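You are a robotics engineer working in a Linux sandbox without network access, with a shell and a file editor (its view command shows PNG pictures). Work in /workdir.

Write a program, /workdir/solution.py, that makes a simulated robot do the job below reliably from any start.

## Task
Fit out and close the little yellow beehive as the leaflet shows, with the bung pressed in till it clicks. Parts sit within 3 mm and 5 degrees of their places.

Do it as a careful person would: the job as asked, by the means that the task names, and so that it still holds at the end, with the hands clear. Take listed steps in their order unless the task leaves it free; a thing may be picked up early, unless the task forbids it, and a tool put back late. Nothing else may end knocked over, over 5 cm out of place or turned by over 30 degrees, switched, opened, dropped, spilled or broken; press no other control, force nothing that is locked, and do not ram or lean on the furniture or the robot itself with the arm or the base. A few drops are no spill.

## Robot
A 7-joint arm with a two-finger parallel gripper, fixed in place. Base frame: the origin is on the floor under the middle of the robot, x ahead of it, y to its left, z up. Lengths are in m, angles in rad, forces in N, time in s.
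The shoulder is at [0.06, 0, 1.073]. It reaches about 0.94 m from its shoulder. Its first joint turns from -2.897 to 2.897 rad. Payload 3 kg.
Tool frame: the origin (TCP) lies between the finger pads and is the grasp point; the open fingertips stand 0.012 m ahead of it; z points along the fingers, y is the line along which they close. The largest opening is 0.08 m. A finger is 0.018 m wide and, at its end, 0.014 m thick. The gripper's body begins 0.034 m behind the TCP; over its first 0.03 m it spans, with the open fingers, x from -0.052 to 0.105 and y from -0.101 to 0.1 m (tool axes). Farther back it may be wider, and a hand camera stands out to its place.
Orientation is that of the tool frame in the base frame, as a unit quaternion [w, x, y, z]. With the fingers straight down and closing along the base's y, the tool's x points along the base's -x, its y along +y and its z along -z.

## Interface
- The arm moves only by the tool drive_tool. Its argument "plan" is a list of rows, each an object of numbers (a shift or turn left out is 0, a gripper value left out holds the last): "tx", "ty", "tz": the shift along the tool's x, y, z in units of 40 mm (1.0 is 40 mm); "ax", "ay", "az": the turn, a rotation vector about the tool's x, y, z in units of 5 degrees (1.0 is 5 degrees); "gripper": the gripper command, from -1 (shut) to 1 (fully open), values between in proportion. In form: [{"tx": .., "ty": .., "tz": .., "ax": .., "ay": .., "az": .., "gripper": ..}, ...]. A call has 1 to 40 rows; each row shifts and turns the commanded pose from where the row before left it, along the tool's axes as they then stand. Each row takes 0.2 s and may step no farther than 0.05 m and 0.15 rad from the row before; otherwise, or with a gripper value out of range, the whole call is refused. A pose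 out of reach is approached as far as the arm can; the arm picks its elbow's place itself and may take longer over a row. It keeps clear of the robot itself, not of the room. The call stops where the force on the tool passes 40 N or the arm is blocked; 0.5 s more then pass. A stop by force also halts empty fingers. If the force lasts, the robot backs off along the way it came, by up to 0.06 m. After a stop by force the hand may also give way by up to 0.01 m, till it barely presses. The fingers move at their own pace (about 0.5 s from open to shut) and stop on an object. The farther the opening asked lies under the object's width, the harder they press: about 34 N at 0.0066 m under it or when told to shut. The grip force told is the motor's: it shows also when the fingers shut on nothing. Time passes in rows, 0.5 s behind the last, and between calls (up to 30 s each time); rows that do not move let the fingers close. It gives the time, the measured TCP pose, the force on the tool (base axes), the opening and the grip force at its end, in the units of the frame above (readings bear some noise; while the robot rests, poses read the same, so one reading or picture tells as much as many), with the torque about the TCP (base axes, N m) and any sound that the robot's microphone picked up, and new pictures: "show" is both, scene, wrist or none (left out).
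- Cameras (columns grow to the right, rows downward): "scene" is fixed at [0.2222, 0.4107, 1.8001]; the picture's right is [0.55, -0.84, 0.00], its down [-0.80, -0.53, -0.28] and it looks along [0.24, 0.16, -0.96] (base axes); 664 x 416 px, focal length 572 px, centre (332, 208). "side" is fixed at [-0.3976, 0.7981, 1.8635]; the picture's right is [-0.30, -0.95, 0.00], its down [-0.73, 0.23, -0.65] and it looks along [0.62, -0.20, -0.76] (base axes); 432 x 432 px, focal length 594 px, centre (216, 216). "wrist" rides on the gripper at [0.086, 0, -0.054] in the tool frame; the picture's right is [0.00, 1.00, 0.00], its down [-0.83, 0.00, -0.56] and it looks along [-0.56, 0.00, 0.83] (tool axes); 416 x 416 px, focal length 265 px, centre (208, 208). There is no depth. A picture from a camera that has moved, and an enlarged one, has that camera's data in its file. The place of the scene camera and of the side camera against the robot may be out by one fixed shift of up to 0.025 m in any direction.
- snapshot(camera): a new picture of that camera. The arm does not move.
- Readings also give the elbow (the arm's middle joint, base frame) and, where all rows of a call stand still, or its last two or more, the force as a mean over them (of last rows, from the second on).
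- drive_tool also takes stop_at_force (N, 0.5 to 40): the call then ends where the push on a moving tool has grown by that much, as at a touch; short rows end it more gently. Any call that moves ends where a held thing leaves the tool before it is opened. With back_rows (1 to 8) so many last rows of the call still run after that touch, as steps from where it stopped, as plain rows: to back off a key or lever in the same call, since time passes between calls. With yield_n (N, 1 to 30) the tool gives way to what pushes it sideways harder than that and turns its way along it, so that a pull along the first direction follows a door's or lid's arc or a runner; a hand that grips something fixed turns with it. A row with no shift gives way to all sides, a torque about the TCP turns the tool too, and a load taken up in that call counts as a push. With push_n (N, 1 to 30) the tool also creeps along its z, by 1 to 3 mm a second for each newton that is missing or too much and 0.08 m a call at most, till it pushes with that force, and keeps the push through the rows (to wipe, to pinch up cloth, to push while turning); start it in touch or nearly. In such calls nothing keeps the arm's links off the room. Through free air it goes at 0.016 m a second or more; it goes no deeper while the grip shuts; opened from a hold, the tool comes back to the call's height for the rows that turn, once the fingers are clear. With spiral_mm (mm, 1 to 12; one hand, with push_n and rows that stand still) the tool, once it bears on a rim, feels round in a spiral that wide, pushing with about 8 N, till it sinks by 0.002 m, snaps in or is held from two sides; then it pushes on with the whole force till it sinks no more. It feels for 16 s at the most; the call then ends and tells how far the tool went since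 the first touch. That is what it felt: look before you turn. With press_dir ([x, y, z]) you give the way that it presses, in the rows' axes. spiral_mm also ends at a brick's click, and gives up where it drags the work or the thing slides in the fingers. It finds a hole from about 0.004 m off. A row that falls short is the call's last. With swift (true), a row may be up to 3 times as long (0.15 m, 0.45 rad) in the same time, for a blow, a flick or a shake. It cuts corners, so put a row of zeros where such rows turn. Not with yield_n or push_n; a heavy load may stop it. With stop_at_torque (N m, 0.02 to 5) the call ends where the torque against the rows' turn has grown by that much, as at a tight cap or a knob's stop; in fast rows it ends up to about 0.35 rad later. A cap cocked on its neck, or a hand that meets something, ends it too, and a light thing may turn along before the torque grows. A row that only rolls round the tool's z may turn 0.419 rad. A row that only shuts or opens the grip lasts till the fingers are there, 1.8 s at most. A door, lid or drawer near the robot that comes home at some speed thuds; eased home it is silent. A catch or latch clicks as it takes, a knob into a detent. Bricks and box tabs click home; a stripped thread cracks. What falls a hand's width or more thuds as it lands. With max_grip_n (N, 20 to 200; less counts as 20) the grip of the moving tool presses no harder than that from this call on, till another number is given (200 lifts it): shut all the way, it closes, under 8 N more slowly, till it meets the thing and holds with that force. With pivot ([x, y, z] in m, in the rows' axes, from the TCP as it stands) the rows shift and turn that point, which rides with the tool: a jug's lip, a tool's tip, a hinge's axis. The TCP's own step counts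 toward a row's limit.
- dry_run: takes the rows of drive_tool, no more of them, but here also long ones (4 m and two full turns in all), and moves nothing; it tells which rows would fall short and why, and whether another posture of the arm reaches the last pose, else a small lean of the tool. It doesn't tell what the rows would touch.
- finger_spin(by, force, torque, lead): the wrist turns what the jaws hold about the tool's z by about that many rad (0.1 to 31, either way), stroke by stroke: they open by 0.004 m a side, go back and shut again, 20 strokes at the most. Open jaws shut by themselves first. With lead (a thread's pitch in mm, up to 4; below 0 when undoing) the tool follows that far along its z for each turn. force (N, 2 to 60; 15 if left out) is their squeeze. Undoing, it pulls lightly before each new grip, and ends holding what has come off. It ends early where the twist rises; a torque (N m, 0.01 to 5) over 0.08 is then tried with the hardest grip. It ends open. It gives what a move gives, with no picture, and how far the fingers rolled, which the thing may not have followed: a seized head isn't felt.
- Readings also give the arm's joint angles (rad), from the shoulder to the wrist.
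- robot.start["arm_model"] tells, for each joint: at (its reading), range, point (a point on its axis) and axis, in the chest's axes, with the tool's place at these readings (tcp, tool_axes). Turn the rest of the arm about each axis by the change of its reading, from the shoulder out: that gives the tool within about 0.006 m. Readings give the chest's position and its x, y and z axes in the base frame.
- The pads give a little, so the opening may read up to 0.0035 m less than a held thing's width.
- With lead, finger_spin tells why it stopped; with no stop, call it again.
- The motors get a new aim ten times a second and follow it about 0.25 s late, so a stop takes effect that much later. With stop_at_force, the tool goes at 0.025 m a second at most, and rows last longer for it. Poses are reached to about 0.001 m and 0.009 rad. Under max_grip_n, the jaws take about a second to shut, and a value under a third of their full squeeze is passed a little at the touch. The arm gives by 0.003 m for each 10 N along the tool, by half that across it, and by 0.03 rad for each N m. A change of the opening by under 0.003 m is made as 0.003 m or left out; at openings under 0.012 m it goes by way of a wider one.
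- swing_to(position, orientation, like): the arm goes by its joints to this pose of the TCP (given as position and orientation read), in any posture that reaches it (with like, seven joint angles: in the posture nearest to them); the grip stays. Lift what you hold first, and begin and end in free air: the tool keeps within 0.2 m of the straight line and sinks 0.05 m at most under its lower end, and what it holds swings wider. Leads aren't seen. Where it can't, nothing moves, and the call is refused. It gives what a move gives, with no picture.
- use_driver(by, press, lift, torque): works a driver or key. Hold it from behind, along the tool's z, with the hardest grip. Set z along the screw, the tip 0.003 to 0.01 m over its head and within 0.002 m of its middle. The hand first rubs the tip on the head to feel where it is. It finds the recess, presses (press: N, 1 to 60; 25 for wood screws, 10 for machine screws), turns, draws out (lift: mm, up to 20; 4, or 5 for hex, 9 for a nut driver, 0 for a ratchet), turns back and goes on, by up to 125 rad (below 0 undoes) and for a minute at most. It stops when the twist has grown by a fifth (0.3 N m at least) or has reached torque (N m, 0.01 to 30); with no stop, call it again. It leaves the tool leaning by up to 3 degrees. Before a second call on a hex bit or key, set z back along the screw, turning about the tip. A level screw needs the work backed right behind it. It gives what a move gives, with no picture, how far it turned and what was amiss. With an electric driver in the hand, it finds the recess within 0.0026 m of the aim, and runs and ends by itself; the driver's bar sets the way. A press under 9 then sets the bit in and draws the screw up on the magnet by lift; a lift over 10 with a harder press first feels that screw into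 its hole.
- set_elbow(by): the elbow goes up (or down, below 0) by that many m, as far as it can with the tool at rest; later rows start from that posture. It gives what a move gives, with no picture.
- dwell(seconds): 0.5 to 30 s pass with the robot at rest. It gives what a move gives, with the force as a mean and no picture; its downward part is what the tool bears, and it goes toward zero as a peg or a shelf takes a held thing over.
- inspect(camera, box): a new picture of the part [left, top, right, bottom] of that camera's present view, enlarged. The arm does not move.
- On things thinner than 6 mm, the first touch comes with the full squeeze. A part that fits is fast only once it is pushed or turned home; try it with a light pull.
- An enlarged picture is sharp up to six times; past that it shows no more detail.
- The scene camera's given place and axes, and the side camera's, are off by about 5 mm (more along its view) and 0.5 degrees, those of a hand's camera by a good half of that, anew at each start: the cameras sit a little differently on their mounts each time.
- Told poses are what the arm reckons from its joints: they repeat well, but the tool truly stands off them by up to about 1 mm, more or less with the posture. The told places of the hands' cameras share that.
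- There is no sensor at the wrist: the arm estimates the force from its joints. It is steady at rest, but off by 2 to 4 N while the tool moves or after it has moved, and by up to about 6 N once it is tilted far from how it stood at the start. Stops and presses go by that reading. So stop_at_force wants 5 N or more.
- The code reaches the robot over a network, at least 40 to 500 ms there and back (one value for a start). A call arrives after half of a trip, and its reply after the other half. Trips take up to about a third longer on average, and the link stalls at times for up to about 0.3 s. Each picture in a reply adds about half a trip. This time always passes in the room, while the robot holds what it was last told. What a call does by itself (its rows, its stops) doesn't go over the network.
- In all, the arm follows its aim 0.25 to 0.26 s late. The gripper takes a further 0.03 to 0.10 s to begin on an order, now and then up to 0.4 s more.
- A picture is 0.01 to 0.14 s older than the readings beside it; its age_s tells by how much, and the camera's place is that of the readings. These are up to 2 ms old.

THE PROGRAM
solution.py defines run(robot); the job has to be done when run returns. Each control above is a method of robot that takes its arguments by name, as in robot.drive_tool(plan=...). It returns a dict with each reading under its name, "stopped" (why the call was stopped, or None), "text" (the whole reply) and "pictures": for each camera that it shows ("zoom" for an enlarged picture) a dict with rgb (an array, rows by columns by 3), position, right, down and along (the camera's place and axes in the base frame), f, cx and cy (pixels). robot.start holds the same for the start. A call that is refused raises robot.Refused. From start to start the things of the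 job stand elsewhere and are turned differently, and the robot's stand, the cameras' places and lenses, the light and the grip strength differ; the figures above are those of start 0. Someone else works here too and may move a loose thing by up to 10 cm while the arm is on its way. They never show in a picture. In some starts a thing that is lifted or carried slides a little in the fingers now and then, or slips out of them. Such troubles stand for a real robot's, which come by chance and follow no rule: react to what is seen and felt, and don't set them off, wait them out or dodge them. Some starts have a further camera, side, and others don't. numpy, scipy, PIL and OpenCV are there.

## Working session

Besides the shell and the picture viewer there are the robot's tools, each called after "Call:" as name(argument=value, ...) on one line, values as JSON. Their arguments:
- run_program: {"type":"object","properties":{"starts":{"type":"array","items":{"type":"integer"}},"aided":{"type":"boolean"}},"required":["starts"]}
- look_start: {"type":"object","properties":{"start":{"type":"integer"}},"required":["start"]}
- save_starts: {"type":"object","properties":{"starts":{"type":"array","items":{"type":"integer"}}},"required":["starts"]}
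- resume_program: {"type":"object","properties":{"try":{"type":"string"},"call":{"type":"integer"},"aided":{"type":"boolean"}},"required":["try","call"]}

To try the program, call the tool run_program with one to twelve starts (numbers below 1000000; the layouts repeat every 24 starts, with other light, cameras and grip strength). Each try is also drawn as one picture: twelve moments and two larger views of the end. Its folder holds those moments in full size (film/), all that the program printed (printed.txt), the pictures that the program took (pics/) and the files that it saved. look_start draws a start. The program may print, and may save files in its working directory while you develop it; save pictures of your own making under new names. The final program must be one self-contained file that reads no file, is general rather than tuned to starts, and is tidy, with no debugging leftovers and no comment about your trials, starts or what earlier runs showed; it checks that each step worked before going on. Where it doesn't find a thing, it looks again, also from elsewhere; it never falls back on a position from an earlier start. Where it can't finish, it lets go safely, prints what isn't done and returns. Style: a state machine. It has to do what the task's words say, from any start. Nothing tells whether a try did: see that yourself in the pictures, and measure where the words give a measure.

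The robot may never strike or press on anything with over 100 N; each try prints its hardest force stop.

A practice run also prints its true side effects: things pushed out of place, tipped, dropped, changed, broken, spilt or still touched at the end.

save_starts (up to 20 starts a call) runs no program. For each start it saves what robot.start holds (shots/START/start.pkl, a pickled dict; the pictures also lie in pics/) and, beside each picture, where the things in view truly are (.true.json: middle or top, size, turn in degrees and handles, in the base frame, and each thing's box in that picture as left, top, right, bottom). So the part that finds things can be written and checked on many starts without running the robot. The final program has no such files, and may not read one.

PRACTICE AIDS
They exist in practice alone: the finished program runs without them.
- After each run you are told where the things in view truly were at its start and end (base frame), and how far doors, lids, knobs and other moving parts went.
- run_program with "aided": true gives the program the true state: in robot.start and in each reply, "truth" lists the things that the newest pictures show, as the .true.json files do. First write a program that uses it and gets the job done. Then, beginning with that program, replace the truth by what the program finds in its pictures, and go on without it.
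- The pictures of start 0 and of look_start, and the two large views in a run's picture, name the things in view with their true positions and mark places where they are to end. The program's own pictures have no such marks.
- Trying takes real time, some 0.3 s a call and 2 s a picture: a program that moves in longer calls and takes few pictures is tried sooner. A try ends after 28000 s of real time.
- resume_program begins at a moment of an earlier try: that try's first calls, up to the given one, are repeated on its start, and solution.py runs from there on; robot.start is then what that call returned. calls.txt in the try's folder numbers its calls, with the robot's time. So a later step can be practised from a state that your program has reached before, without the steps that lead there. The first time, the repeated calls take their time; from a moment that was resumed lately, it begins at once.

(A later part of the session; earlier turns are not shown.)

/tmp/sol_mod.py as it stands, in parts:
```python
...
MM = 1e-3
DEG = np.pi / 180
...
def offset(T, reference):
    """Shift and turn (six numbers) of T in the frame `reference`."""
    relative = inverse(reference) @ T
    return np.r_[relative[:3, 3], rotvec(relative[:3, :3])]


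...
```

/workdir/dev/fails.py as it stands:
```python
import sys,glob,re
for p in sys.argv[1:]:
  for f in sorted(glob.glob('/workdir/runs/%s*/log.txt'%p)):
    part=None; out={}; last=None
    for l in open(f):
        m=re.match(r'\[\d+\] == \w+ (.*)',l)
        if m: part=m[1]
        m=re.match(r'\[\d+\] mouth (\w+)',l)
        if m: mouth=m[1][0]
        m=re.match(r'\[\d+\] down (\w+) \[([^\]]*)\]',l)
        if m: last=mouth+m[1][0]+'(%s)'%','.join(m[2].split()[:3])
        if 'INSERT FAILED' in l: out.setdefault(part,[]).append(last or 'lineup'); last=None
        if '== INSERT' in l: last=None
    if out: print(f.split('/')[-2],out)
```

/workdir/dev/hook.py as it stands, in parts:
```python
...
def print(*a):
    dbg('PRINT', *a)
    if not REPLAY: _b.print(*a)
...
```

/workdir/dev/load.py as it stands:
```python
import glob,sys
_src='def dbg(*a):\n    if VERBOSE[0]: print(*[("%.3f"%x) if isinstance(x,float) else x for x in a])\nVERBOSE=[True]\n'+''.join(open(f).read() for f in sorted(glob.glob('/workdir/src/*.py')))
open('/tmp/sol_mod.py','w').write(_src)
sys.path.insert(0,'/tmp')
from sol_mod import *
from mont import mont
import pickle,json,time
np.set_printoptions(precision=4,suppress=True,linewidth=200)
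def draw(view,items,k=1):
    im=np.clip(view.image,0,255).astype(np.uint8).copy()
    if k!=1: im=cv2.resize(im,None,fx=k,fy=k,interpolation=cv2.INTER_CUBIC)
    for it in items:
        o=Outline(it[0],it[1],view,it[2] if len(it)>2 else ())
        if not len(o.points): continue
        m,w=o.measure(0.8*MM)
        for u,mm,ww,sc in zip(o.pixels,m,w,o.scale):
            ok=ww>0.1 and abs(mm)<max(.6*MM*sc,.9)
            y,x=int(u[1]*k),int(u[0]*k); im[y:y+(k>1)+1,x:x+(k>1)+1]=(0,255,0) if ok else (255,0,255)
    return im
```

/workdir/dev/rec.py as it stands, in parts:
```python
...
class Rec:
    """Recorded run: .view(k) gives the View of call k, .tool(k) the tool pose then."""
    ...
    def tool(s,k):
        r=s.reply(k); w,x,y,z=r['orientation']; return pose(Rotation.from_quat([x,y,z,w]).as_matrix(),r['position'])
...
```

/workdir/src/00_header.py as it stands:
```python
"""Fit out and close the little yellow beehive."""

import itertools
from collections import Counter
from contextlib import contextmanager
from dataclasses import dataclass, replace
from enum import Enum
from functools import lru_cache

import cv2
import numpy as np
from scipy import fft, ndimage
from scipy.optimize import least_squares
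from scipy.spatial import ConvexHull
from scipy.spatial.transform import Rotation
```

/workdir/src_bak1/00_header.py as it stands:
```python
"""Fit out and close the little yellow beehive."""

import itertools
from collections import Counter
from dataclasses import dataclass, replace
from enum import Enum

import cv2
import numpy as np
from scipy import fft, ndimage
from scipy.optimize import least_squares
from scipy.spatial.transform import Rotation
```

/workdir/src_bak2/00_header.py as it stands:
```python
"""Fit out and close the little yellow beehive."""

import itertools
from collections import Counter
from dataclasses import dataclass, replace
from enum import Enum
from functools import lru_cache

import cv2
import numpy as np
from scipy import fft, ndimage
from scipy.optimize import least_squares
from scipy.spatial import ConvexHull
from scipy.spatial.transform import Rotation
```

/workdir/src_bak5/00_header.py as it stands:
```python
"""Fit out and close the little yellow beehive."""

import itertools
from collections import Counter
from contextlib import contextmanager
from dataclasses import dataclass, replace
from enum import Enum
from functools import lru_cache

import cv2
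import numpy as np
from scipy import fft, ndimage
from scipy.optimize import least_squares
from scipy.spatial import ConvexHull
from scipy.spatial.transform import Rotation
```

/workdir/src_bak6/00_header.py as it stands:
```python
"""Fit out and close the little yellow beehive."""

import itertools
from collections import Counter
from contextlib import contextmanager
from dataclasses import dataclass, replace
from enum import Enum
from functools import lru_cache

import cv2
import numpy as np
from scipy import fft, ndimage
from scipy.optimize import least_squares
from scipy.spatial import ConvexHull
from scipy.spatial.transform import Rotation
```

Call:
run_program(starts=[102,103,108,109,110,111])

```text
start 102: the program ran to its end; ended at 1254 s after 684 calls; force stops 0; side effects: none; picture: runs/042_start102/film.png
truly, at the start (base frame, m): comb frame middle [0.511, 0.484, 0.797], turned -46.0 degrees; comb frame middle [0.544, 0.451, 0.797], turned -46.0 degrees; comb frame middle [0.577, 0.417, 0.797], turned -46.0 degrees; comb frame middle [0.61, 0.384, 0.797], turned -46.0 degrees; queen excluder middle [0.415, 0.351, 0.789], turned -69.0 degrees; bee feeder middle [0.531, 0.293, 0.784], turned -151.0 degrees; entrance block middle [0.705, 0.505, 0.751], turned 143.0 degrees; crown board middle [0.183, 0.81, 0.75], turned -42.0 degrees; hive roof middle [0.099, 0.662, 0.768], turned -48.0 degrees; feed hole bung middle [0.438, 0.248, 0.749], turned 71.0 degrees; excluder holder middle [0.415, 0.349, 0.751], turned -69.0 degrees
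truly, at the end (base frame, m): comb frame middle [0.293, 0.619, 0.797], turned -45.0 degrees; comb frame middle [0.317, 0.595, 0.797], turned -45.0 degrees; comb frame middle [0.341, 0.571, 0.797], turned -45.0 degrees; comb frame middle [0.365, 0.546, 0.797], turned -45.0 degrees; queen excluder middle [0.382, 0.53, 0.794], turned -45.0 degrees; bee feeder middle [0.401, 0.511, 0.794], turned 135.0 degrees; entrance block middle [0.277, 0.533, 0.761], turned 135.0 degrees; crown board middle [0.35, 0.562, 0.85], turned -44.0 degrees; hive roof middle [0.35, 0.562, 0.858], turned -45.0 degrees; feed hole bung middle [0.35, 0.562, 0.849], turned 71.0 degrees; mating hive body middle [0.337, 0.55, 0.79], turned -45.0 degrees; excluder holder middle [0.415, 0.349, 0.751], turned -69.0 degrees; beehive leaflet middle [0.519, 0.731, 0.873], turned -45.0 degrees; frame holder middle [0.561, 0.434, 0.79], turned -45.0 degrees

start 103: the program ran to its end; ended at 2020 s after 832 calls; force stops 0; side effects: none; picture: runs/042_start103/film.png
truly, at the start (base frame, m): comb frame middle [0.654, 0.325, 0.797], turned -43.0 degrees; comb frame middle [0.688, 0.293, 0.797], turned -43.0 degrees; comb frame middle [0.722, 0.261, 0.797], turned -43.0 degrees; comb frame middle [0.757, 0.229, 0.797], turned -43.0 degrees; queen excluder middle [0.542, 0.238, 0.789], turned -44.0 degrees; bee feeder middle [0.61, 0.196, 0.784], turned -41.0 degrees; entrance block middle [0.552, 0.111, 0.751], turned 61.0 degrees; crown board middle [0.35, 0.654, 0.75], turned -45.0 degrees; hive roof middle [0.212, 0.559, 0.768], turned -49.0 degrees; feed hole bung middle [0.657, 0.065, 0.749], turned -128.0 degrees; mating hive body middle [0.479, 0.408, 0.79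], turned -45.0 degrees; excluder holder middle [0.544, 0.237, 0.751], turned -44.0 degrees; frame holder middle [0.705, 0.277, 0.79], turned -43.0 degrees
truly, at the end (base frame, m): comb frame middle [0.434, 0.477, 0.797], turned -45.0 degrees; comb frame middle [0.459, 0.454, 0.797], turned -45.0 degrees; comb frame middle [0.484, 0.43, 0.797], turned -45.0 degrees; comb frame middle [0.507, 0.405, 0.797], turned -45.0 degrees; queen excluder middle [0.523, 0.388, 0.794], turned -45.0 degrees; bee feeder middle [0.542, 0.37, 0.794], turned -45.0 degrees; entrance block middle [0.419, 0.391, 0.761], turned -45.0 degrees; crown board middle [0.492, 0.421, 0.85], turned -45.0 degrees; hive roof middle [0.492, 0.421, 0.858], turned -45.0 degrees; feed hole bung middle [0.492, 0.421, 0.849], turned -128.0 degrees; mating hive body middle [0.479, 0.408, 0.79], turned -45.0 degrees; excluder holder middle [0.543, 0.237, 0.751], turned -43.0 degrees; beehive leaflet middle [0.66, 0.589, 0.873], turned -45.0 degrees; frame holder middle [0.705, 0.278, 0.79], turned -43.0 degrees

start 108: the program ran to its end; ended at 888 s after 486 calls; force stops 0; side effects: none; picture: runs/042_start108/film.png
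truly, at the start (base frame, m): comb frame middle [0.67, 0.48, 0.797], turned -50.0 degrees; comb frame middle [0.701, 0.445, 0.797], turned -50.0 degrees; comb frame middle [0.731, 0.409, 0.797], turned -50.0 degrees; comb frame middle [0.762, 0.373, 0.797], turned -50.0 degrees; queen excluder middle [0.544, 0.384, 0.789], turned -58.0 degrees; bee feeder middle [0.629, 0.239, 0.784], turned 93.0 degrees; entrance block middle [0.41, 0.421, 0.751], turned 106.0 degrees; crown board middle [0.363, 0.764, 0.75], turned -45.0 degrees; hive roof middle [0.204, 0.708, 0.768], turned -46.0 degrees; feed hole bung middle [0.764, 0.282, 0.749], turned 17.0 degrees
truly, at the end (base frame, m): comb frame middle [0.435, 0.62, 0.797], turned -45.0 degrees; comb frame middle [0.459, 0.595, 0.797], turned -45.0 degrees; comb frame middle [0.482, 0.571, 0.797], turned -45.0 degrees; comb frame middle [0.506, 0.546, 0.797], turned -45.0 degrees; queen excluder middle [0.524, 0.53, 0.794], turned -45.0 degrees; bee feeder middle [0.543, 0.511, 0.794], turned 135.0 degrees; entrance block middle [0.419, 0.532, 0.761], turned 135.0 degrees; crown board middle [0.491, 0.563, 0.85], turned -45.0 degrees; hive roof middle [0.492, 0.562, 0.858], turned -45.0 degrees; feed hole bung middle [0.491, 0.563, 0.849], turned 16.0 degrees; mating hive body middle [0.479, 0.549, 0.79], turned -45.0 degrees; excluder holder middle [0.545, 0.383, 0.751], turned -58.0 degrees; beehive leaflet middle [0.66, 0.731, 0.873], turned -45.0 degrees; frame holder middle [0.716, 0.426, 0.79], turned -49.0 degrees

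start 109: the program ran to its end; ended at 1741 s after 757 calls; force stops 0; side effects: none; picture: runs/042_start109/film.png
truly, at the start (base frame, m): comb frame middle [0.56, 0.504, 0.797], turned -50.0 degrees; comb frame middle [0.59, 0.468, 0.797], turned -50.0 degrees; comb frame middle [0.62, 0.432, 0.797], turned -50.0 degrees; comb frame middle [0.65, 0.396, 0.797], turned -50.0 degrees; queen excluder middle [0.453, 0.395, 0.789], turned -51.0 degrees; bee feeder middle [0.53, 0.31, 0.784], turned -54.0 degrees; entrance block middle [0.596, 0.247, 0.751], turned 61.0 degrees; crown board middle [0.232, 0.827, 0.75], turned -45.0 degrees; hive roof middle [0.082, 0.744, 0.768], turned 138.0 degrees; feed hole bung middle [0.706, 0.349, 0.749], turned -173.0 degrees
truly, at the end (base frame, m): comb frame middle [0.329, 0.655, 0.797], turned -45.0 degrees; comb frame middle [0.353, 0.631, 0.797], turned -45.0 degrees; comb frame middle [0.377, 0.606, 0.797], turned -45.0 degrees; comb frame middle [0.401, 0.581, 0.797], turned -45.0 degrees; queen excluder middle [0.419, 0.565, 0.794], turned -45.0 degrees; bee feeder middle [0.437, 0.546, 0.794], turned -45.0 degrees; entrance block middle [0.313, 0.567, 0.761], turned -45.0 degrees; crown board middle [0.384, 0.599, 0.85], turned -46.0 degrees; hive roof middle [0.386, 0.598, 0.858], turned 135.0 degrees; feed hole bung middle [0.384, 0.599, 0.849], turned -174.0 degrees; mating hive body middle [0.373, 0.585, 0.79], turned -45.0 degrees; beehive leaflet middle [0.554, 0.766, 0.873], turned -45.0 degrees; frame holder middle [0.605, 0.45, 0.79], turned -50.0 degrees; excluder holder middle [0.454, 0.393, 0.751], turned -51.0 degrees

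start 110: the program ran to its end; ended at 992 s after 539 calls; force stops 0; side effects: none; picture: runs/042_start110/film.png
truly, at the start (base frame, m): comb frame middle [0.277, 0.566, 0.797], turned 136.0 degrees; comb frame middle [0.243, 0.599, 0.797], turned 136.0 degrees; comb frame middle [0.209, 0.631, 0.797], turned 136.0 degrees; comb frame middle [0.176, 0.664, 0.797], turned 136.0 degrees; queen excluder middle [0.363, 0.688, 0.789], turned 123.0 degrees; bee feeder middle [0.295, 0.783, 0.784], turned 6.0 degrees; entrance block middle [0.082, 0.547, 0.751], turned 168.0 degrees; crown board middle [0.552, 0.17, 0.75], turned -134.0 degrees; hive roof middle [0.705, 0.339, 0.768], turned 142.0 degrees; feed hole bung middle [0.18, 0.766, 0.749], turned -132.0 degrees; beehive leaflet middle [0.259, 0.33, 0.873], turned 135.0 degrees; mating hive body middle [0.441, 0.511, 0.79], turned 135.0 degrees; frame holder middle [0.226, 0.615, 0.79], turned 136.0 degrees; excluder holder middle [0.362, 0.69, 0.751], turned 123.0 degrees
truly, at the end (base frame, m): comb frame middle [0.486, 0.441, 0.797], turned 135.0 degrees; comb frame middle [0.462, 0.464, 0.797], turned 135.0 degrees; comb frame middle [0.438, 0.489, 0.797], turned 135.0 degrees; comb frame middle [0.413, 0.512, 0.797], turned 135.0 degrees; queen excluder middle [0.396, 0.529, 0.794], turned 135.0 degrees; bee feeder middle [0.378, 0.548, 0.794], turned -44.0 degrees; entrance block middle [0.502, 0.528, 0.761], turned -45.0 degrees; crown board middle [0.43, 0.496, 0.85], turned -45.0 degrees; hive roof middle [0.43, 0.497, 0.858], turned 135.0 degrees; feed hole bung middle [0.43, 0.496, 0.849], turned -133.0 degrees; beehive leaflet middle [0.259, 0.33, 0.873],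 turned 135.0 degrees; mating hive body middle [0.442, 0.51, 0.79], turned 135.0 degrees; frame holder middle [0.227, 0.614, 0.79], turned 137.0 degrees; excluder holder middle [0.362, 0.689, 0.751], turned 123.0 degrees

start 111: the program ran to its end; ended at 1934 s after 995 calls; force stops 1, the hardest at 40 N; side effects: none; picture: runs/042_start111/film.png
truly, at the start (base frame, m): comb frame middle [0.625, 0.445, 0.797], turned -44.0 degrees; comb frame middle [0.658, 0.412, 0.797], turned -44.0 degrees; comb frame middle [0.692, 0.38, 0.797], turned -44.0 degrees; comb frame middle [0.726, 0.347, 0.797], turned -44.0 degrees; queen excluder middle [0.506, 0.35, 0.789], turned -34.0 degrees; bee feeder middle [0.606, 0.265, 0.784], turned -26.0 degrees; entrance block middle [0.39, 0.392, 0.751], turned 141.0 degrees; crown board middle [0.299, 0.763, 0.75], turned -45.0 degrees; hive roof middle [0.173, 0.665, 0.768], turned -50.0 degrees; feed hole bung middle [0.789, 0.302, 0.749], turned -175.0 degrees; excluder holder middle [0.508, 0.349, 0.751], turned -34.0 degrees; frame holder middle [0.675, 0.396, 0.79], turned -44.0 degrees
truly, at the end (base frame, m): comb frame middle [0.402, 0.582, 0.797], turned -45.0 degrees; comb frame middle [0.426, 0.558, 0.797], turned -45.0 degrees; comb frame middle [0.45, 0.534, 0.797], turned -45.0 degrees; comb frame middle [0.474, 0.51, 0.797], turned -45.0 degrees; queen excluder middle [0.491, 0.492, 0.794], turned -45.0 degrees; bee feeder middle [0.51, 0.473, 0.794], turned -44.0 degrees; entrance block middle [0.385, 0.495, 0.761], turned 135.0 degrees; crown board middle [0.457, 0.528, 0.85], turned -41.0 degrees; hive roof middle [0.458, 0.526, 0.874], turned -45.0 degrees; mating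 hive body middle [0.445, 0.512, 0.79], turned -45.0 degrees; beehive leaflet middle [0.611, 0.71, 0.873], turned -45.0 degrees; excluder holder middle [0.507, 0.349, 0.751], turned -34.0 degrees; frame holder middle [0.675, 0.396, 0.79], turned -44.0 degrees
Not done: roof
```

```bash
cd /workdir/dev; python ev.py 042; python fails.py 042; grep -h "pressed" ../runs/042*/log.txt | cut -c1-60 | head -50; awk '/== CHOOSE crown/{f=1} f' ../runs/042_start111/log.txt | grep -v "STATE\|cand\|travel\|STOP stopped in row [0-9]*: the force on the tool changed" | cut -c1-150 | head -150
```

```text
042_start102 685  REVIEW feeder 0@26 HELD1@138 CLEARING!@308 HELD1@495 SLIPPED@590 FOUND!@605 HELD1@627 OFFSEAT!@651 HELD1@668
042_start103 833  thud@335 SLIPPED@335 FOUND!@349 HELD1@372 FOUND!@400 FOUND!@450 SEARCH@456 SLIPPED@515 FOUND!@529 FOUND!@579 HELD1@601 INSERT FAILED@617 HELD1@663 HELD1@771 OFFSEAT!@792 HELD1@812
042_start108 487  
042_start109 758  thud@133 SLIPPED@133 FOUND!@148 HELD1@217 HELD1@221 HELD1@395 OFFSEAT!@523 FOUND!@537 FOUND!@543 FOUND!@551 FOUND!@559 FOUND!@593 FOUND!@599 FOUND!@607 FOUND!@642 HELD1@674 INSERT FAILED@674 HELD1@686 INSERT FAILED@686 HELD1@698 INSERT FAILED@698 HELD1@702 INSERT FAILED@711 INSERT FAILED@725 HELD1@739 INSERT FAILED@739 HELD1@743
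042_start110 540  INSERT FAILED@372 HELD1@519
042_start111 996  SEARCH@300 OFFSEAT!@446 FOUND!@461 HELD1@502 INSERT FAILED@502 HELD1@507 INSERT FAILED@520 HELD1@525 HELD1@535 INSERT FAILED@535 HELD1@540 INSERT FAILED@555 HELD1@575 INSERT FAILED@575 HELD1@595 INSERT FAILED@595 OFFSEAT!@621 FOUND!@636 HELD1@657 HELD1@669 INSERT FAILED@669 HELD1@685 INSERT FAILED@685 HELD1@700 INSERT FAILED@700
042_start103 {'entrance block': ['TF(-0.,0.4,2.9)']}
042_start109 {'roof': ['FF(-1.2,-0.3,15.2)', 'FF(0.5,-0.4,15.3)', 'FF(0.5,-0.2,15.3)', 'FF(0.2,0.3,15.5)', 'FF(0.3,-0.,15.5)', 'FF(-0.9,0.4,15.3)']}
042_start110 {'entrance block': ['TF(-0.4,0.6,6.4)']}
042_start111 {'roof': ['FF(-1.1,0.4,8.1)', 'FF(0.2,0.2,8.2)', 'FF(-0.1,-0.4,8.1)', 'FF(1.2,1.,7.6)', 'FF(0.,-0.2,7.3)', 'FF(0.,-0.5,7.6)', 'FF(-0.9,-0.1,14.)', 'FF(-0.2,0.,13.9)', 'FF(1.,0.1,14.)', 'FF(1.,-0.7,14.1)', 'FF(0.2,0.2,13.9)', 'FF(0.5,0.3,14.1)', 'FF(-0.3,0.1,14.8)', 'FF(1.1,-0.2,15.)', 'FF(-0.3,0.6,14.8)', 'FF(0.4,-0.8,14.8)', 'FF(-0.6,-0.4,15.)', 'FF(-0.1,0.5,14.8)', 'FF(0.2,-0.,15.1)', 'FF(-0.9,-0.3,15.)', 'FF(0.9,0.4,14.8)']}
[552] pressed 2.058 [1.1 0.9 6.4] 
[553] pressed 1.859 [ 0.6 -0.1 11.3] 
[554] pressed 0.358 [-0.1 -1.2 14.8] snap
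[555] pressed 0.358 [-3.  -3.1 20.6] snap
[556] pressed 0.158 [-3.9 -5.3 25.9] snap
[725] pressed 1.634 [-1.7 -0.8  6.7] 
[726] pressed 1.534 [-3.7 -2.8 12.8] 
[727] pressed 0.535 [-5.5 -4.6 17.5] snap
[728] pressed 0.434 [-7.1 -6.4 23.2] snap
[729] pressed -0.566 [-6.1 -5.2 25.5] snap
[416] pressed 1.515 [-2.1 -1.5  7.5] 
[417] pressed 1.416 [-2.4 -3.6 12.6] 
[418] pressed 1.316 [-3.7 -5.4 17.9] 
[419] pressed 0.217 [-4.8 -7.4 20.7] snap
[456] pressed 2.212 [-0.5 -1.   3.4] 
[457] pressed 2.012 [-0.5 -2.   8.3] 
[458] pressed 1.812 [-2.1 -4.9 14.2] 
[459] pressed 0.612 [-4.4 -7.7 17. ] snap
[460] pressed 0.114 [-4.6 -6.5 21.9] snap
[476] pressed 1.507 [-0.7 -0.8  7.4] 
[477] pressed 1.407 [-0.7 -0.5 12.8] 
[478] pressed 1.207 [-2.3 -2.4 18.8] 
[479] pressed 0.306 [-5.1 -7.3 23.8] snap
[480] pressed 0.006 [-5.4 -8.3 27.2] snap
[426] pressed 2.068 [-2.6 -0.1  7.2] 
[427] pressed 1.870 [-4.7 -2.7 12.6] 
[428] pressed -0.032 [-2.2  1.  -0.7] snap
[350] == CHOOSE crown board
[350] plan 0.123 [49.  -0.8 20.1] tilt 8 entry [-0.  0.  0. -0.  0.  0.] drop 0.000
[350] == LOCATE crown board
[352] find hive body False 0.560
[354] follow crown board 0.977 [ 0.4  0.8  0.1  0.   0.  -0. ] seen 0.975
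[354] == GRASP crown board
[356] follow crown board 0.974 [ 0.7  0.1 -0.1 -0.   0.  -0. ] seen 0.582
[366] at grasp [-0.41  0.15  0.68 -0.03  0.02  0.11] [-2.1 -1.3  1. ]
[367] shut 13.600 [-0.48  0.22  0.67 -0.03  0.02  0.11] [-2.1 -1.   1. ]
[368] == CARRY crown board
[370] == INSERT crown board
[372] held 0.939 [ 0.4 -0.2 -0.5 -0.   0.  -0.1]
[372] adjust hive body 1.000 [-0.1 -0.1  0.3  0.1 -0.  -0. ]
[382] mouth True [-0.3  0.8  3.4 -0.1 -0.1 -0.3]
[383] down False [ 0.1  0.2 -0.6  0.  -0.  -0.2] [-0.8 -0.3  2.3]
[383] == RELEASE crown board
[385] == CHECK crown board
[387] adjust hive body 0.502 [ 0.6  0.3  0.8 -0.  -0.  -0. ]
[387] follow hive body 0.820 [ 0.7  0.4  1.1 -0.  -0.  -0.1] seen 0.148
[387] CHECK crown board 0.864 [ 1.7  0.1 -0.3 -0.1 -0.4  0.1] rival 0.961 [ 0.9 -0.1 -1.6 -0.1 -0.1 -0.1]
[387] == GLANCE bung
[393] == CHOOSE bung
[393] plan 1.191 [ 0.8  0.  21.1] tilt -8 entry [ 0.  0.  0.  0. -0. -0.] drop 0.000
[393] == LOCATE bung
[396] find frame holder False 0.560
[396] find excluder holder False 0.560
[398] follow bung 0.872 [-1.3 -0.3 -0.  -0.  -0.  -0. ] seen 1.000
[398] == GRASP bung
[400] follow bung 0.884 [ 0.8  1.5 -0.1 -0.  -0.  -0. ] seen 1.000
[407] at grasp [-0.24 -0.2  -0.17 -0.06  0.03 -0.05] [-0.6 -0.2  2.9]
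[408] shut 35.900 [-0.24 -0.2  -0.17 -0.06  0.03 -0.05] [-0.6 -0.3  2.8]
[409] == CARRY bung
[412] == INSERT bung
[415] held 0.595 [ 0.8  0.  -1.1 -0.   0.   0. ]
[415] follow crown board 0.995 [-1.2  0.2  0.1 -0.   0.1 -0.1] seen 0.629
[418] held 0.640 [ 0.8 -0.1 -0.7 -0.2  0.   0. ]
[418] follow crown board 0.975 [ 0. -0.  0. -0.  0.  0.] seen 0.476
[424] mouth True [ 0.1 -0.1  8.2 -0.3  0.1  0.1]
[425] down False [-0.4 -0.1  2.2 -0.3  0.1  0.1] [-1.9 -0.7  2.5]
[425] == PRESS bung
[426] pressed 2.068 [-2.6 -0.1  7.2] 
[427] pressed 1.870 [-4.7 -2.7 12.6] 
[428]    STOP stopped in row 4: the force on the tool passed its limit at 40 N (the readings are from after the stop); the commanded pose is now the m
[428]    SOUND heard snap
[428] pressed -0.032 [-2.2  1.  -0.7] snap
[428] == RELEASE bung
[430] == CHECK bung
[432] far crown board 0.944 [ 0.1  0.9 -0.   0.   0.   4.4] 0.227
[432] follow crown board 0.944 [ 0.1  0.9 -0.   0.   0.   4.4] seen 0.845
[432] CHECK bung 0.897 [ 0.2  0.5  0.  -0.  -0.  -0. ] rival 0.897 [ 0.2 -0.   0.8 -0.5 -0.3  0. ]
[432] == GLANCE crown board
[440] == CHECK crown board
[442] adjust hive body 0.238 [ 0.3 -0.2 -0.   0.  -0.  -0.1]
[442] CHECK crown board 0.935 [ 2.1  0.2 -0.2  0.1 -0.2 -0.1] rival 0.981 [ 1.9 -0.2 -1.4 -0.1 -0.2 -0.1]
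[444] adjust hive body 0.361 [-0.9  0.4  0.1 -0.   0.  -0. ]
[444] far hive body 0.810 [ 5.  -1.  -0.9 -0.  -0.1 -4.8] 0.465
[444] follow hive body 0.810 [ 5.  -1.  -0.9 -0.  -0.1 -4.8] seen 0.308
[444] CHECK crown board 0.566 [ 2.1  0.2 -0.5  0.2 -0.3 -0.1] rival 0.593 [ 1.9 -0.2 -1.5 -0.2 -0.2 -0.1]
[446] adjust hive body 0.303 [ 1.6  0.3 -0.1  0.   0.  -1.1]
[446] far hive body 0.571 [ 2.5  1.4 -0.3 -0.   0.  -3.3] 0.310
[446] follow hive body 0.571 [ 2.5  1.4 -0.3 -0.   0.  -3.3] seen 0.266
[446] CHECK crown board 0.443 [ 2.   0.1 -0.7  0.1 -0.3 -0. ] rival 0.479 [ 1.9 -0.3 -1.6 -0.2 -0.1 -0.1]
[446] OFFSEAT!
[446] == RECOVER crown board
[455] HUNT crown board [[[0.75829, 0.65192, -0.00037, 0.45623], [-0.65191, 0.75829, 0.00283, 0.52839], [0.00213, -0.00191, 1.0, 0.84076]], [[0.75888, 
[457] follow hive body 0.288 [-1.3 -0.8 -0.1  0.  -0.  -0. ] seen 0.725
[459] follow hive body 0.292 [-1.3  0.1  0.9  0.  -0.  -0. ] seen 0.908
[461] far hive body 0.221 [ 0.3  4.2 -0.3 -0.   0.  -1. ] 0.242
[461] follow hive body 0.242 [ 0.8  0.7 -0.1 -0.  -0.  -0.3] seen 0.893
[461]    singly 0.711 [0.7898434742775254, 0.7152405849671886, 0.8666304012801443]
[461] FOUND! 0.741 0.315 [ 1.3  0.  97.9 -0.2 -0.3 -0.1] middle [0.4566 0.5283 0.8502] lean 0.411
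[461] == GLANCE roof
[468] == CHOOSE roof
[468] plan 0.485 [-0.8  0.  51.1] tilt 8 entry [0. 0. 0. 0. 0. 0.] drop 0.000
[468] == LOCATE roof
[472] follow roof 1.000 [-0.5  0.3 -0.2  0.   0.   0.1] seen 0.748
[472] == GRASP roof
[474] follow roof 0.900 [0.7 0.2 0.2 0.  0.  0.1] seen 0.585
[484] at grasp [ 0.41  0.04  0.1   0.35 -0.46 -0.01] [-2.2  0.3  1.6]
[485] shut 20.000 [ 0.24  0.13 -0.13  0.09 -0.21  0.02] [-1.6  0.2  1.8]
[486] == CARRY roof
[489] == INSERT roof
[491] held 0.633 [-0.9 -0.1 -0.3  0.2 -0.   0. ]
[491] adjust hive body 0.000 [-0.  0.  0.  0. -0.  0.]
[501] mouth False [-1.1  0.4  8.1  0.1  0.2  0.3]
[501] down False [-1.1  0.4  8.1  0.1  0.2  0.3] [-3.2 -0.3  3.5]
[502] HELD1 0.722 [-1.1 -0.  -0.4  0.1 -1.1 -0.1]
[502] INSERT FAILED 8.114
[502] == RETRY roof
[505] == INSERT roof
[507] HELD1 0.699 [-1.1  0.  -0.6  0.1 -1.1 -0.1]
[507] adjust hive body 0.000 [-0.  0.  0.  0. -0.  0.]
[519] mouth False [0.2 0.2 8.2 0.  0.3 0.3]
[519] down False [0.2 0.2 8.2 0.  0.3 0.3] [-2.1 -0.7  0.1]
[520] held 0.704 [ 0.1 -0.  -0.9  0.1  0.1 -0. ]
[520] INSERT FAILED 8.211
[520] == RETRY roof
[523] == INSERT roof
[525] HELD1 0.635 [-1.8  0.1 -1.3  0.1  0.  -0. ]
[525] adjust hive body 0.000 [-0.  0.  0.  0. -0.  0.]
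[534] mouth False [-0.1 -0.4  8.1  0.   0.3  0.3]
[534] down False [-0.1 -0.4  8.1  0.   0.3  0.3] [-2.7  0.5 -0.3]
[535] HELD1 0.691 [ 1.2 -0.2 -0.8  0.1  0.5  0. ]
[535] INSERT FAILED 8.111
[535] == RETRY roof
[538] == INSERT roof
[540] HELD1 0.624 [-0.1  0.  -0.4  0.1 -1.1 -0.1]
[540] adjust hive body 0.000 [-0.  0.  0.  0. -0.  0.]
[554] mouth False [1.2 1.  7.6 0.2 0.4 0.2]
[554] down False [1.2 1.  7.6 0.2 0.4 0.2] [-1.   0.1 -2.2]
[555] held 0.776 [ 0.2  0.1 -1.4 -0.1 -0.  -0. ]
[555] INSERT FAILED 7.611
[555] == RETRY roof
[558] == INSERT roof
[560] held 0.757 [ 0.2  0.2 -1.3 -0.  -0.   0. ]
[560] adjust hive body 0.000 [-0.  0.  0.  0. -0.  0.]
[574] mouth False [ 0.  -0.2  7.3  0.2  0.4  0.2]
[574] down False [ 0.  -0.2  7.3  0.2  0.4  0.2] [-0.3 -1.4 -0.6]
[575] HELD1 0.723 [ 0.3 -0.1 -1.9  0.   0.6 -0. ]
[575] INSERT FAILED 7.311
[575] == RETRY roof
[578] == INSERT roof
[580] held 0.705 [ 0.2  0.  -1.4 -0.1  0.  -0. ]
[580] adjust hive body 0.000 [-0.  0.  0.  0. -0.  0.]
[594] mouth False [ 0.  -0.5  7.6  0.2  0.4  0.2]
[594] down False [ 0.  -0.5  7.6  0.2  0.4  0.2] [-2.6  1.5 -1.3]
[595] HELD1 0.745 [ 0.1  0.  -1.2 -0.1 -0.5 -0.1]
[595] INSERT FAILED 7.611
[595] == RETRY roof
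[598] == INSERT roof
[600] held 0.687 [ 0.1 -0.  -1.2 -0.1  0.  -0. ]
[600] adjust hive body 0.000 [-0.  0.  0.  0. -0.  0.]
[611] mouth False [0.3 0.5 7.5 0.  0.3 0.2]
[611] down False [0.3 0.5 7.5 0.  0.3 0.2] [-1.5  0.1 -3. ]
[612] held 0.744 [ 0.1  0.1 -1.3 -0.1 -0.   0. ]
[612] == RELEASE roof
[614] == CHECK roof
[616] adjust hive body 0.255 [ 0.2 -0.1  0.  -0.   0.  -0.7]
[616] far hive body 0.710 [ 4.3 -1.6 -0.6 -0.  -0.  -4.2] 0.415
[616] follow hive body 0.710 [ 4.3 -1.6 -0.6 -0.  -0.  -4.2] seen 0.182
[616] CHECK roof 0.184 [-1.8  3.3  0.   0.   0.  -2. ] rival 0.970 [-3.4  2.5  7.2  0.2 -0.2  4.4]
[618] adjust hive body 0.000 [-0.  0.  0.  0.  0.  0.]
[618] CHECK roof 0.211 [-0.8  3.   0.  -0.1  0.  -0.1] rival 0.955 [-3.3  1.8  8.1 -0.1 -0.6  4.3]
[621] adjust hive body 0.000 [-0.  0.  0.  0.  0.  0.]
[621] CHECK roof 0.203 [-0.8  3.   0.  -0.1  0.1 -0. ] rival 0.882 [-3.4  1.5  7.9 -0.2 -0.5  4.4]
[621] OFFSEAT!
[621] == RECOVER roof
[629] HUNT roof [[[0.70894, 0.70527, -0.00027, 0.45776], [-0.70527, 0.70894, 0.00083, 0.52501], [0.00078, -0.00039, 1.0, 0.83176]], [[-0.76083, -0.648
[636]    singly 0.714 [0.9010888391270412, 0.5768822116619744, 0.8750325486602545]
[636] FOUND! 0.734 0.523 [-3.1  1.1 97.8 -0.6 -0.2  4.4] middle [0.4565 0.5283 0.8681] lean 0.720
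```

View /workdir/runs/042_start111/film.png

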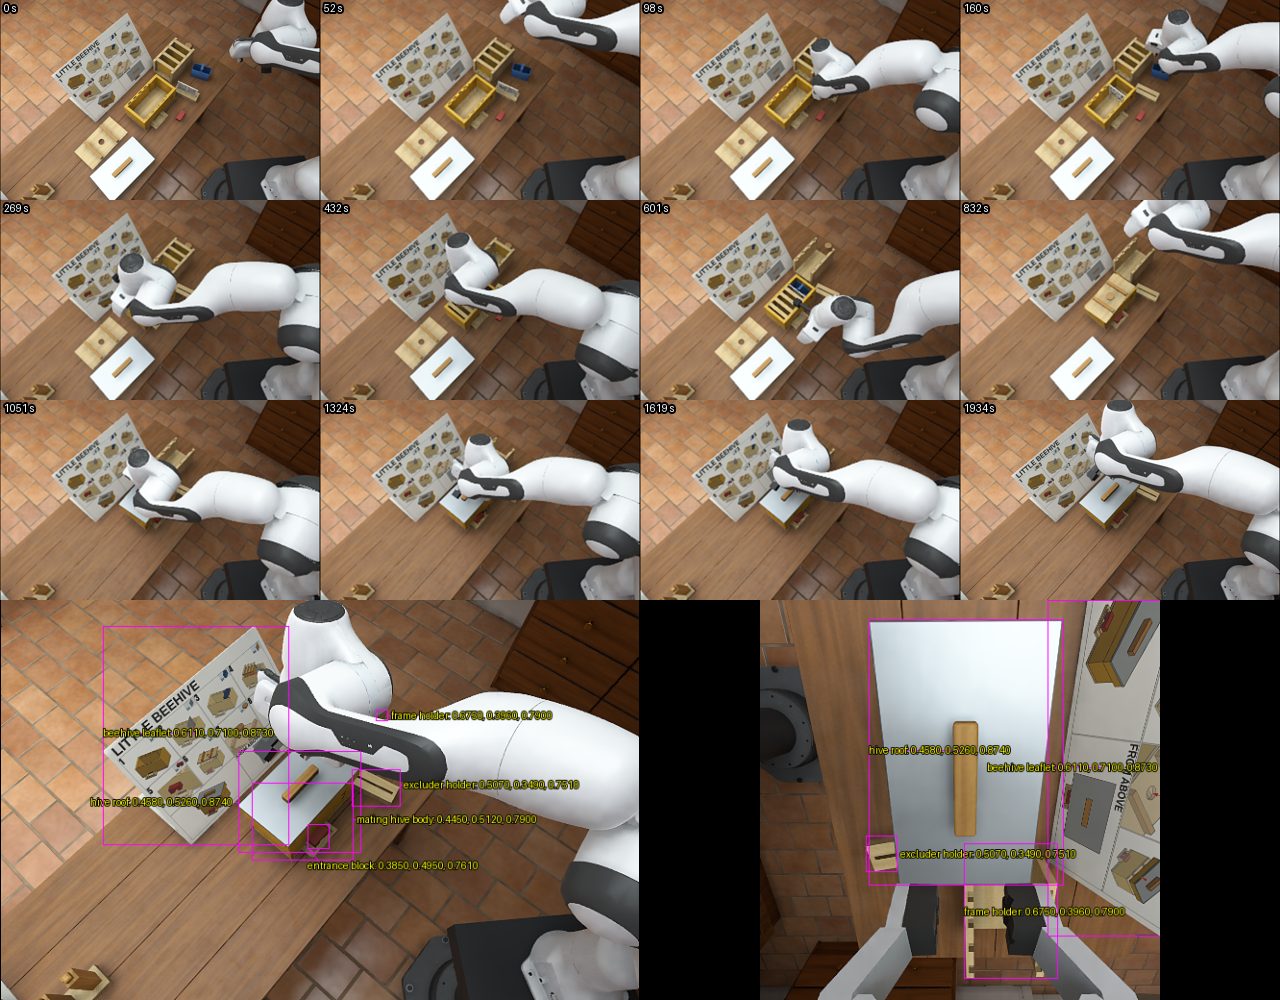

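```bash
cd /workdir/dev; awk '/== CHECK crown/{f=1} /== INSERT roof/{f=0} f' ../runs/042_start109/log.txt | grep -v "STATE\|cand\|travel\|HUNT\|singly\|STOP stopped in row [0-9]*: the force on the tool changed\|find\|grasp\|shut\|LOCATE\|GRASP" | cut -c1-130 | head -90; echo; awk '/== PRESS/{f=1} /== GLANCE roof/{f=0} f' ../runs/041_start106/log.txt | grep -v "STATE\|cand\|travel\|HUNT\|singly\|find\|grasp\|shut\|LOCATE\|GRASP" | cut -c1-170 | head -24; grep -l "REVIEW hive\|REVIEW crown" ../runs/*/log.txt | wc -l;  grep -h "REVIEW hive\|REVIEW crown" ../runs/*/log.txt
```

```text
[408] == CHECK crown board
[410] adjust hive body 0.828 [ 0.3  0.4  0.1 -0.  -0.1 -0.2]
[410] CHECK crown board 0.966 [ 0.9 -0.3 -0.2 -0.1 -0.1  0.4] rival 0.971 [ 0.8 -0.3 -0.5 -0.1 -0.   0.4]
[410] == GLANCE bung
[416] == CHOOSE bung
[416] plan 0.640 [ 0.  0. 20.] tilt 0 entry [0. 0. 0. 0. 0. 0.] drop 0.000
[421] follow bung 0.974 [-0.2  0.9 -0.  -0.   0.  -0. ] seen 1.000
[423] follow bung 0.836 [-0.8  0.7  0.1 -0.   0.  -0. ] seen 1.000
[435] == CARRY bung
[438] == INSERT bung
[441] held 0.695 [-0.2  0.1 -1.8  0.1  0.1  0. ]
[441] follow crown board 1.000 [-0.8  0.1  0.2  0.   0.1  0. ] seen 0.510
[444] held 0.677 [-0.2  0.2 -1.6  0.1  0.2 -0. ]
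[444] follow crown board 0.994 [-0.2 -0.1 -0.2  0.   0.1  0. ] seen 0.533
[454] mouth True [ 0.2 -0.2  8.3  0.  -0.2  0.1]
[455] down False [ 0.2  0.7  2.3  0.  -0.2  0.1] [ 0.3 -0.8 -1. ]
[455] == PRESS bung
[456] pressed 2.212 [-0.5 -1.   3.4] 
[457] pressed 2.012 [-0.5 -2.   8.3] 
[458] pressed 1.812 [-2.1 -4.9 14.2] 
[459]    SOUND heard snap
[459] pressed 0.612 [-4.4 -7.7 17. ] snap
[460] pressed 0.114 [-4.6 -6.5 21.9] snap
[461] == RELEASE bung
[463] == CHECK bung
[465] far crown board 0.978 [-1.6 -0.3  0.2 -0.  -0.  -2. ] 0.529
[465] follow crown board 0.978 [-1.6 -0.3  0.2 -0.  -0.  -2. ] seen 0.708
[465] CHECK bung 0.970 [-0.5  0.   0.  -0.   0.  -0. ] rival 0.983 [ 0.1  0.   1.  -0.5 -0.2 -0. ]
[465] == GLANCE crown board
[472] == CHECK crown board
[474] adjust hive body 0.375 [-0.1  0.  -0.2  0.   0.   0.9]
[474] CHECK crown board 0.957 [ 1.8 -0.1 -0.2 -0.  -0.3  0.5] rival 0.967 [ 1.5 -0.2 -0.7 -0.1 -0.1  0.4]
[474] == GLANCE roof
[480] == CHOOSE roof
[480] plan 0.485 [-0.8  0.  51.1] tilt 8 entry [0. 0. 0. 0. 0. 0.] drop 0.000
[484] follow roof 1.000 [-1.4  0.4 -0.1 -0.   0.  -0. ] seen 0.745
[486] follow roof 0.970 [-0.2  0.2  0.2  0.   0.   0. ] seen 0.612
[496] == CARRY roof

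[441] == PRESS bung
[442]    STOP stopped in row 16: the force on the tool passed its limit at 60 N (the readings are from after the stop); the commanded pose is now the measured one [0.4989
[442]    SOUND heard snap
[443] pressed -1.049 [-2.5 -0.3  0.9] snap
[443] == RELEASE bung
[445] == CHECK bung
[447] far crown board 0.952 [-4.   0.7 -0.3 -0.   0.   2.9] 0.274
[447] follow crown board 0.952 [-4.   0.7 -0.3 -0.   0.   2.9] seen 0.852
[447] CHECK bung 0.859 [ 0.2  0.5  0.  -0.  -0.   0. ] rival 0.885 [ 0.3  2.7 -2.5  1.5 -0.8 -0. ]
[447] == GLANCE crown board
[453] == CHECK crown board
[455] adjust hive body 0.295 [ 1.8  0.7  0.  -0.  -0.   0.2]
[455] far hive body 0.908 [ 7.8 -0.8 -0.3  0.   0.  -3.3] 0.405
[455] follow hive body 0.908 [ 7.8 -0.8 -0.3  0.   0.  -3.3] seen 0.320
[455] CHECK crown board 0.352 [-3.6 -2.3 -0.  -0.1 -0.2 -0. ] rival 0.889 [-7.9  1.   0.5 -0.2 -0.1  3.5]
[457] adjust hive body 0.668 [ 0.3 -0.1 -0.   0.   0.   0. ]
[457] CHECK crown board 0.256 [-3.1  1.   0.   0.   0.1  1.1] rival 0.892 [-7.8  1.3  0.3  0.   0.1  3.6]
[459] adjust hive body 0.940 [ 0.8 -0.7  0.6 -0.   0.   0. ]
[459] CHECK crown board 0.261 [-2.9  1.1  0.   0.   0.1  1.2] rival 0.859 [-7.9  1.3  0.3  0.1  0.1  3.6]
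[459] OFFSEAT!
[459] == RECOVER crown board
[469] follow hive body 0.375 [-0.4  0.3  0.1  0.   0.  -0. ] seen 0.925
[471] far hive body 0.290 [-6.7 -1.  -0.  -0.   0.   3.6] 0.244
[471] follow hive body 0.244 [0.1 0.2 0.1 0.  0.  0.1] seen 0.777
0
```

```bash
cd /workdir/dev; cat > /tmp/x.py <<'E'
from rec import *
for run,a,b in (('042_start111',424,430),('042_start109',454,463),('042_start110',474,483)):
    r=Rec(run); T0=r.tool(a)
    for k in range(a,b):
        q=r.log[k][2]; print(k,round(q['clock'],1),np.round((r.tool(k)-T0)[:3,3]/MM,1),np.round(offset(r.tool(k),T0)[3:]/DEG,2),q['force'],q['ft_torque'],q['width'],q['gripper_force'],q.get('heard',''))
    if run=='042_start111': print(r.log[428][2]['text'][:900])
E
PYTHONPATH=.:$PYTHONPATH python /tmp/x.py
```

```text
424 801.2 [0. 0. 0.] [ 0. -0. -0.] [-1.2, 0.2, 2.0] [0.0, -0.06, 0.06] 0.0359 38.6 
425 803.2 [ 0.3  0.3 -6. ] [ 0. -0. -0.] [-1.9, -0.7, 2.5] [0.04, -0.08, 0.0] 0.0359 39.3 
426 804.5 [ 0.5  0.1 -6.1] [ 0.04 -0.11 -0.  ] [-2.6, -0.1, 7.2] [-0.02, -0.13, -0.03] 0.0359 38.9 
427 805.8 [ 0.6  0.5 -6.3] [ 0.04 -0.11 -0.  ] [-4.7, -2.7, 12.6] [-0.06, -0.09, -0.03] 0.0359 38.9 
428 807.7 [ 0.1  0.  -8.2] [ 0.11  0.04 -0.01] [-2.2, 1.0, -0.7] [-0.15, -0.11, 0.1] 0.0361 39.0 snap
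429 808.8 [ 0.2  0.2 -7.7] [ 0. -0. -0.] [-2.3, 0.8, 0.4] [-0.13, -0.11, 0.09] 0.04 0.0 
clock: 807.7
position: [0.4556, 0.5279, 0.8613]
orientation: [0.065, -0.382, 0.921, 0.026]
force: [-2.2, 1.0, -0.7]
ft_torque: [-0.15, -0.11, 0.1]
width: 0.0361
gripper_force: 39.0
joint angles: [1.196, 0.574, -0.276, 1.895, 0.229, 0.562, 0.0]
elbow: [0.1681, 0.2141, 1.295]
joints allow a turn about the tool's z of: [2.443, -4.363]
chest position: [-0.0001, 0.0, 1.073]
chest axes: [[1.0, 0.0, 0.0], [0.0, 1.0, 0.0], [0.0, 0.0, 1.0]]
heard: snap
stops so far: 1, the hardest at 40 N
stopped in row 4: the force on the tool passed its limit at 40 N (the readings are from after the stop); the commanded pose is now the measured one
454 826.5 [0. 0. 0.] [-0.  0.  0.] [-0.3, -0.1, -2.2] [0.0, -0.11, 0.07] 0.0361 37.6 
455 828.4 [ 0.7  0.6 -6. ] [-0.  0.  0.] [0.3, -0.8, -1.0] [0.0, -0.07, 0.01] 0.0361 37.6 
456 829.6 [ 0.5  0.7 -6.1] [-0.  0.  0.] [-0.5, -1.0, 3.4] [-0.01, -0.03, 0.03] 0.0361 38.3 
457 830.9 [ 0.4  0.8 -6.3] [0.15 0.06 0.  ] [-0.5, -2.0, 8.3] [-0.04, -0.02, 0.04] 0.0361 37.7 
458 832.3 [ 0.6  1.  -6.5] [ 0.21 -0.09  0.  ] [-2.1, -4.9, 14.2] [-0.02, -0.04, 0.03] 0.0361 38.2 
459 833.7 [ 0.6  0.4 -7.7] [-0.15 -0.06 -0.  ] [-4.4, -7.7, 17.0] [-0.03, -0.08, 0.01] 0.0361 37.5 snap
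460 834.9 [ 0.2  1.5 -8.2] [ 0.17 -0.19 -0.  ] [-4.6, -6.5, 21.9] [-0.16, -0.06, -0.07] 0.0361 38.2 
461 836.5 [ 0.   0.2 -8. ] [-0.04 -0.11 -0.11] [-0.6, -0.1, -0.2] [0.2, -0.12, 0.01] 0.0361 37.9 
462 837.5 [ 0.   0.2 -8. ] [-0.04 -0.11 -0.11] [-0.4, -1.3, -1.0] [0.08, -0.06, 0.06] 0.04 0.0 
474 879.1 [0. 0. 0.] [ 0.  0. -0.] [0.4, -1.3, 0.5] [0.17, -0.01, 0.02] 0.0361 26.9 
475 880.9 [ 0.1 -0.4 -5.9] [ 0.   -0.16  0.  ] [0.1, 0.1, 2.7] [-0.28, -0.1, -0.05] 0.0361 27.9 
476 882.2 [ 0.1 -0.2 -6. ] [ 0.   -0.16  0.  ] [-0.7, -0.8, 7.4] [-0.29, -0.07, -0.05] 0.0361 27.1 
477 883.5 [ 0.2 -0.2 -6.1] [ 0.08 -0.25 -0.08] [-0.7, -0.5, 12.8] [-0.29, -0.05, -0.05] 0.0361 27.2 
478 884.8 [ 0.3 -0.1 -6.3] [ 0.08 -0.25 -0.08] [-2.3, -2.4, 18.8] [-0.33, -0.07, -0.05] 0.0361 26.7 
479 886.3 [ 0.  -0.7 -7.2] [-0.16 -0.16 -0.08] [-5.1, -7.3, 23.8] [-0.2, 0.03, -0.14] 0.0361 26.5 snap
480 887.8 [ 0.  -0.5 -7.5] [-0.17 -0.16 -0.16] [-5.4, -8.3, 27.2] [-0.22, 0.14, -0.1] 0.0361 26.8 
481 889.5 [-0.3 -0.5 -7.5] [-0.24  0.08  0.01] [0.4, -0.4, 1.2] [-0.06, 0.01, -0.15] 0.0361 26.6 
482 890.6 [-0.3 -0.4 -7.5] [-0.24  0.08  0.01] [0.1, -0.2, 1.0] [-0.15, -0.02, -0.16] 0.0403 0.0 
```

```bash
cd /workdir; cat > dev/x_press.py <<'E'
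MODE='tips'
def _show(tag,r):
    t={x['name']:x for x in r['truth']}
    print(tag,np.round(np.array(r['position'])/MM,1),r['force'],r.get('heard',''),(r['stopped'] or '')[:70],[(n[:5],np.round(np.array(t[n]['centre'])/MM,1).tolist(),t[n]['yaw'],t[n]['tilt']) for n in ('crown board','feed hole bung','mating hive body') if n in t] if tag!='p' else '')
def run(robot):
    def tool(r):
        w,x,y,z=r['orientation']; return Rotation.from_quat([x,y,z,w]).as_matrix()
    R=tool(robot.start)
    def go(dz,n,dxy=(0,0),**kw):
        v=np.array([*dxy,dz])@R/40/n
        return robot.drive_tool(plan=[dict(tx=float(v[0]),ty=float(v[1]),tz=float(v[2]))]*n,**kw)
    _show('before',robot.snapshot(camera='wrist')|{k:robot.start[k] for k in('position','force','stopped')})
    if MODE=='tips':
        robot.drive_tool(plan=[dict(gripper=0.05)])
        go(14,3)
        robot.drive_tool(plan=[dict(gripper=-0.9)])
        r=go(-12,8,stop_at_force=6.5); _show('touch',r)
    n=0
    for k in range(7):
        r=go(-3,3,stop_at_force=15); _show('p',r); n+=1
        if r['stopped']: n=0
        if r.get('heard'): break
    r=go(3*n+(5 if MODE=='tips' else 0),n+2); _show('after',r)
    r=robot.drive_tool(plan=[dict(gripper=0.05)]); _show('open',r)
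E
(cat src/00_header.py; cat dev/x_press.py) > solution.py
```

```text
(no output)
```

Call:
resume_program(try="042_start111", call=425, aided=true)

```text
start 111: the program crashed; ended at 804 s after 1 calls; force stops 0; side effects: mh bung is still touched; picture: runs/043_start111/film.png
truly, at the start (base frame, m): comb frame middle [0.625, 0.445, 0.797], turned -44.0 degrees; comb frame middle [0.658, 0.412, 0.797], turned -44.0 degrees; comb frame middle [0.692, 0.38, 0.797], turned -44.0 degrees; comb frame middle [0.726, 0.347, 0.797], turned -44.0 degrees; queen excluder middle [0.506, 0.35, 0.789], turned -34.0 degrees; bee feeder middle [0.606, 0.265, 0.784], turned -26.0 degrees; entrance block middle [0.39, 0.392, 0.751], turned 141.0 degrees; crown board middle [0.299, 0.763, 0.75], turned -45.0 degrees; hive roof middle [0.173, 0.665, 0.768], turned -50.0 degrees; feed hole bung middle [0.789, 0.302, 0.749], turned -175.0 degrees; excluder holder middle [0.508, 0.349, 0.751], turned -34.0 degrees; frame holder middle [0.675, 0.396, 0.79], turned -44.0 degrees
truly, at the end (base frame, m): comb frame middle [0.398, 0.584, 0.797], turned -45.0 degrees; comb frame middle [0.423, 0.56, 0.797], turned -45.0 degrees; comb frame middle [0.447, 0.535, 0.797], turned -45.0 degrees; comb frame middle [0.471, 0.511, 0.797], turned -45.0 degrees; queen excluder middle [0.489, 0.494, 0.794], turned -45.0 degrees; bee feeder middle [0.508, 0.476, 0.794], turned -45.0 degrees; entrance block middle [0.383, 0.497, 0.761], turned 135.0 degrees; crown board middle [0.456, 0.527, 0.85], turned -45.0 degrees; hive roof middle [0.173, 0.665, 0.768], turned -50.0 degrees; feed hole bung middle [0.456, 0.527, 0.851], turned -175.0 degrees; mating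 hive body middle [0.443, 0.514, 0.79], turned -45.0 degrees; excluder holder middle [0.507, 0.349, 0.751], turned -34.0 degrees; beehive leaflet middle [0.611, 0.71, 0.873], turned -45.0 degrees; frame holder middle [0.675, 0.396, 0.79], turned -44.0 degrees
Traceback (most recent call last):
  File "solution.py", line 28, in run
    _show('before',robot.snapshot(camera='wrist')|{k:robot.start[k] for k in('position','force','stopped')})
    ~~~~~^^^^^^^^^^^^^^^^^^^^^^^^^^^^^^^^^^^^^^^^^^^^^^^^^^^^^^^^^^^^^^^^^^^^^^^^^^^^^^^^^^^^^^^^^^^^^^^^^^^
  File "solution.py", line 20, in _show
    print(tag,np.round(np.array(r['position'])/MM,1),r['force'],r.get('heard',''),(r['stopped'] or '')[:70],[(n[:5],np.round(np.array(t[n]['centre'])/MM,1).tolist(),t[n]['yaw'],t[n]['tilt']) for n in ('crown board','feed hole bung','mating hive body') if n in t] if tag!='p' else '')
                                               ^^
NameError: name 'MM' is not defined
```

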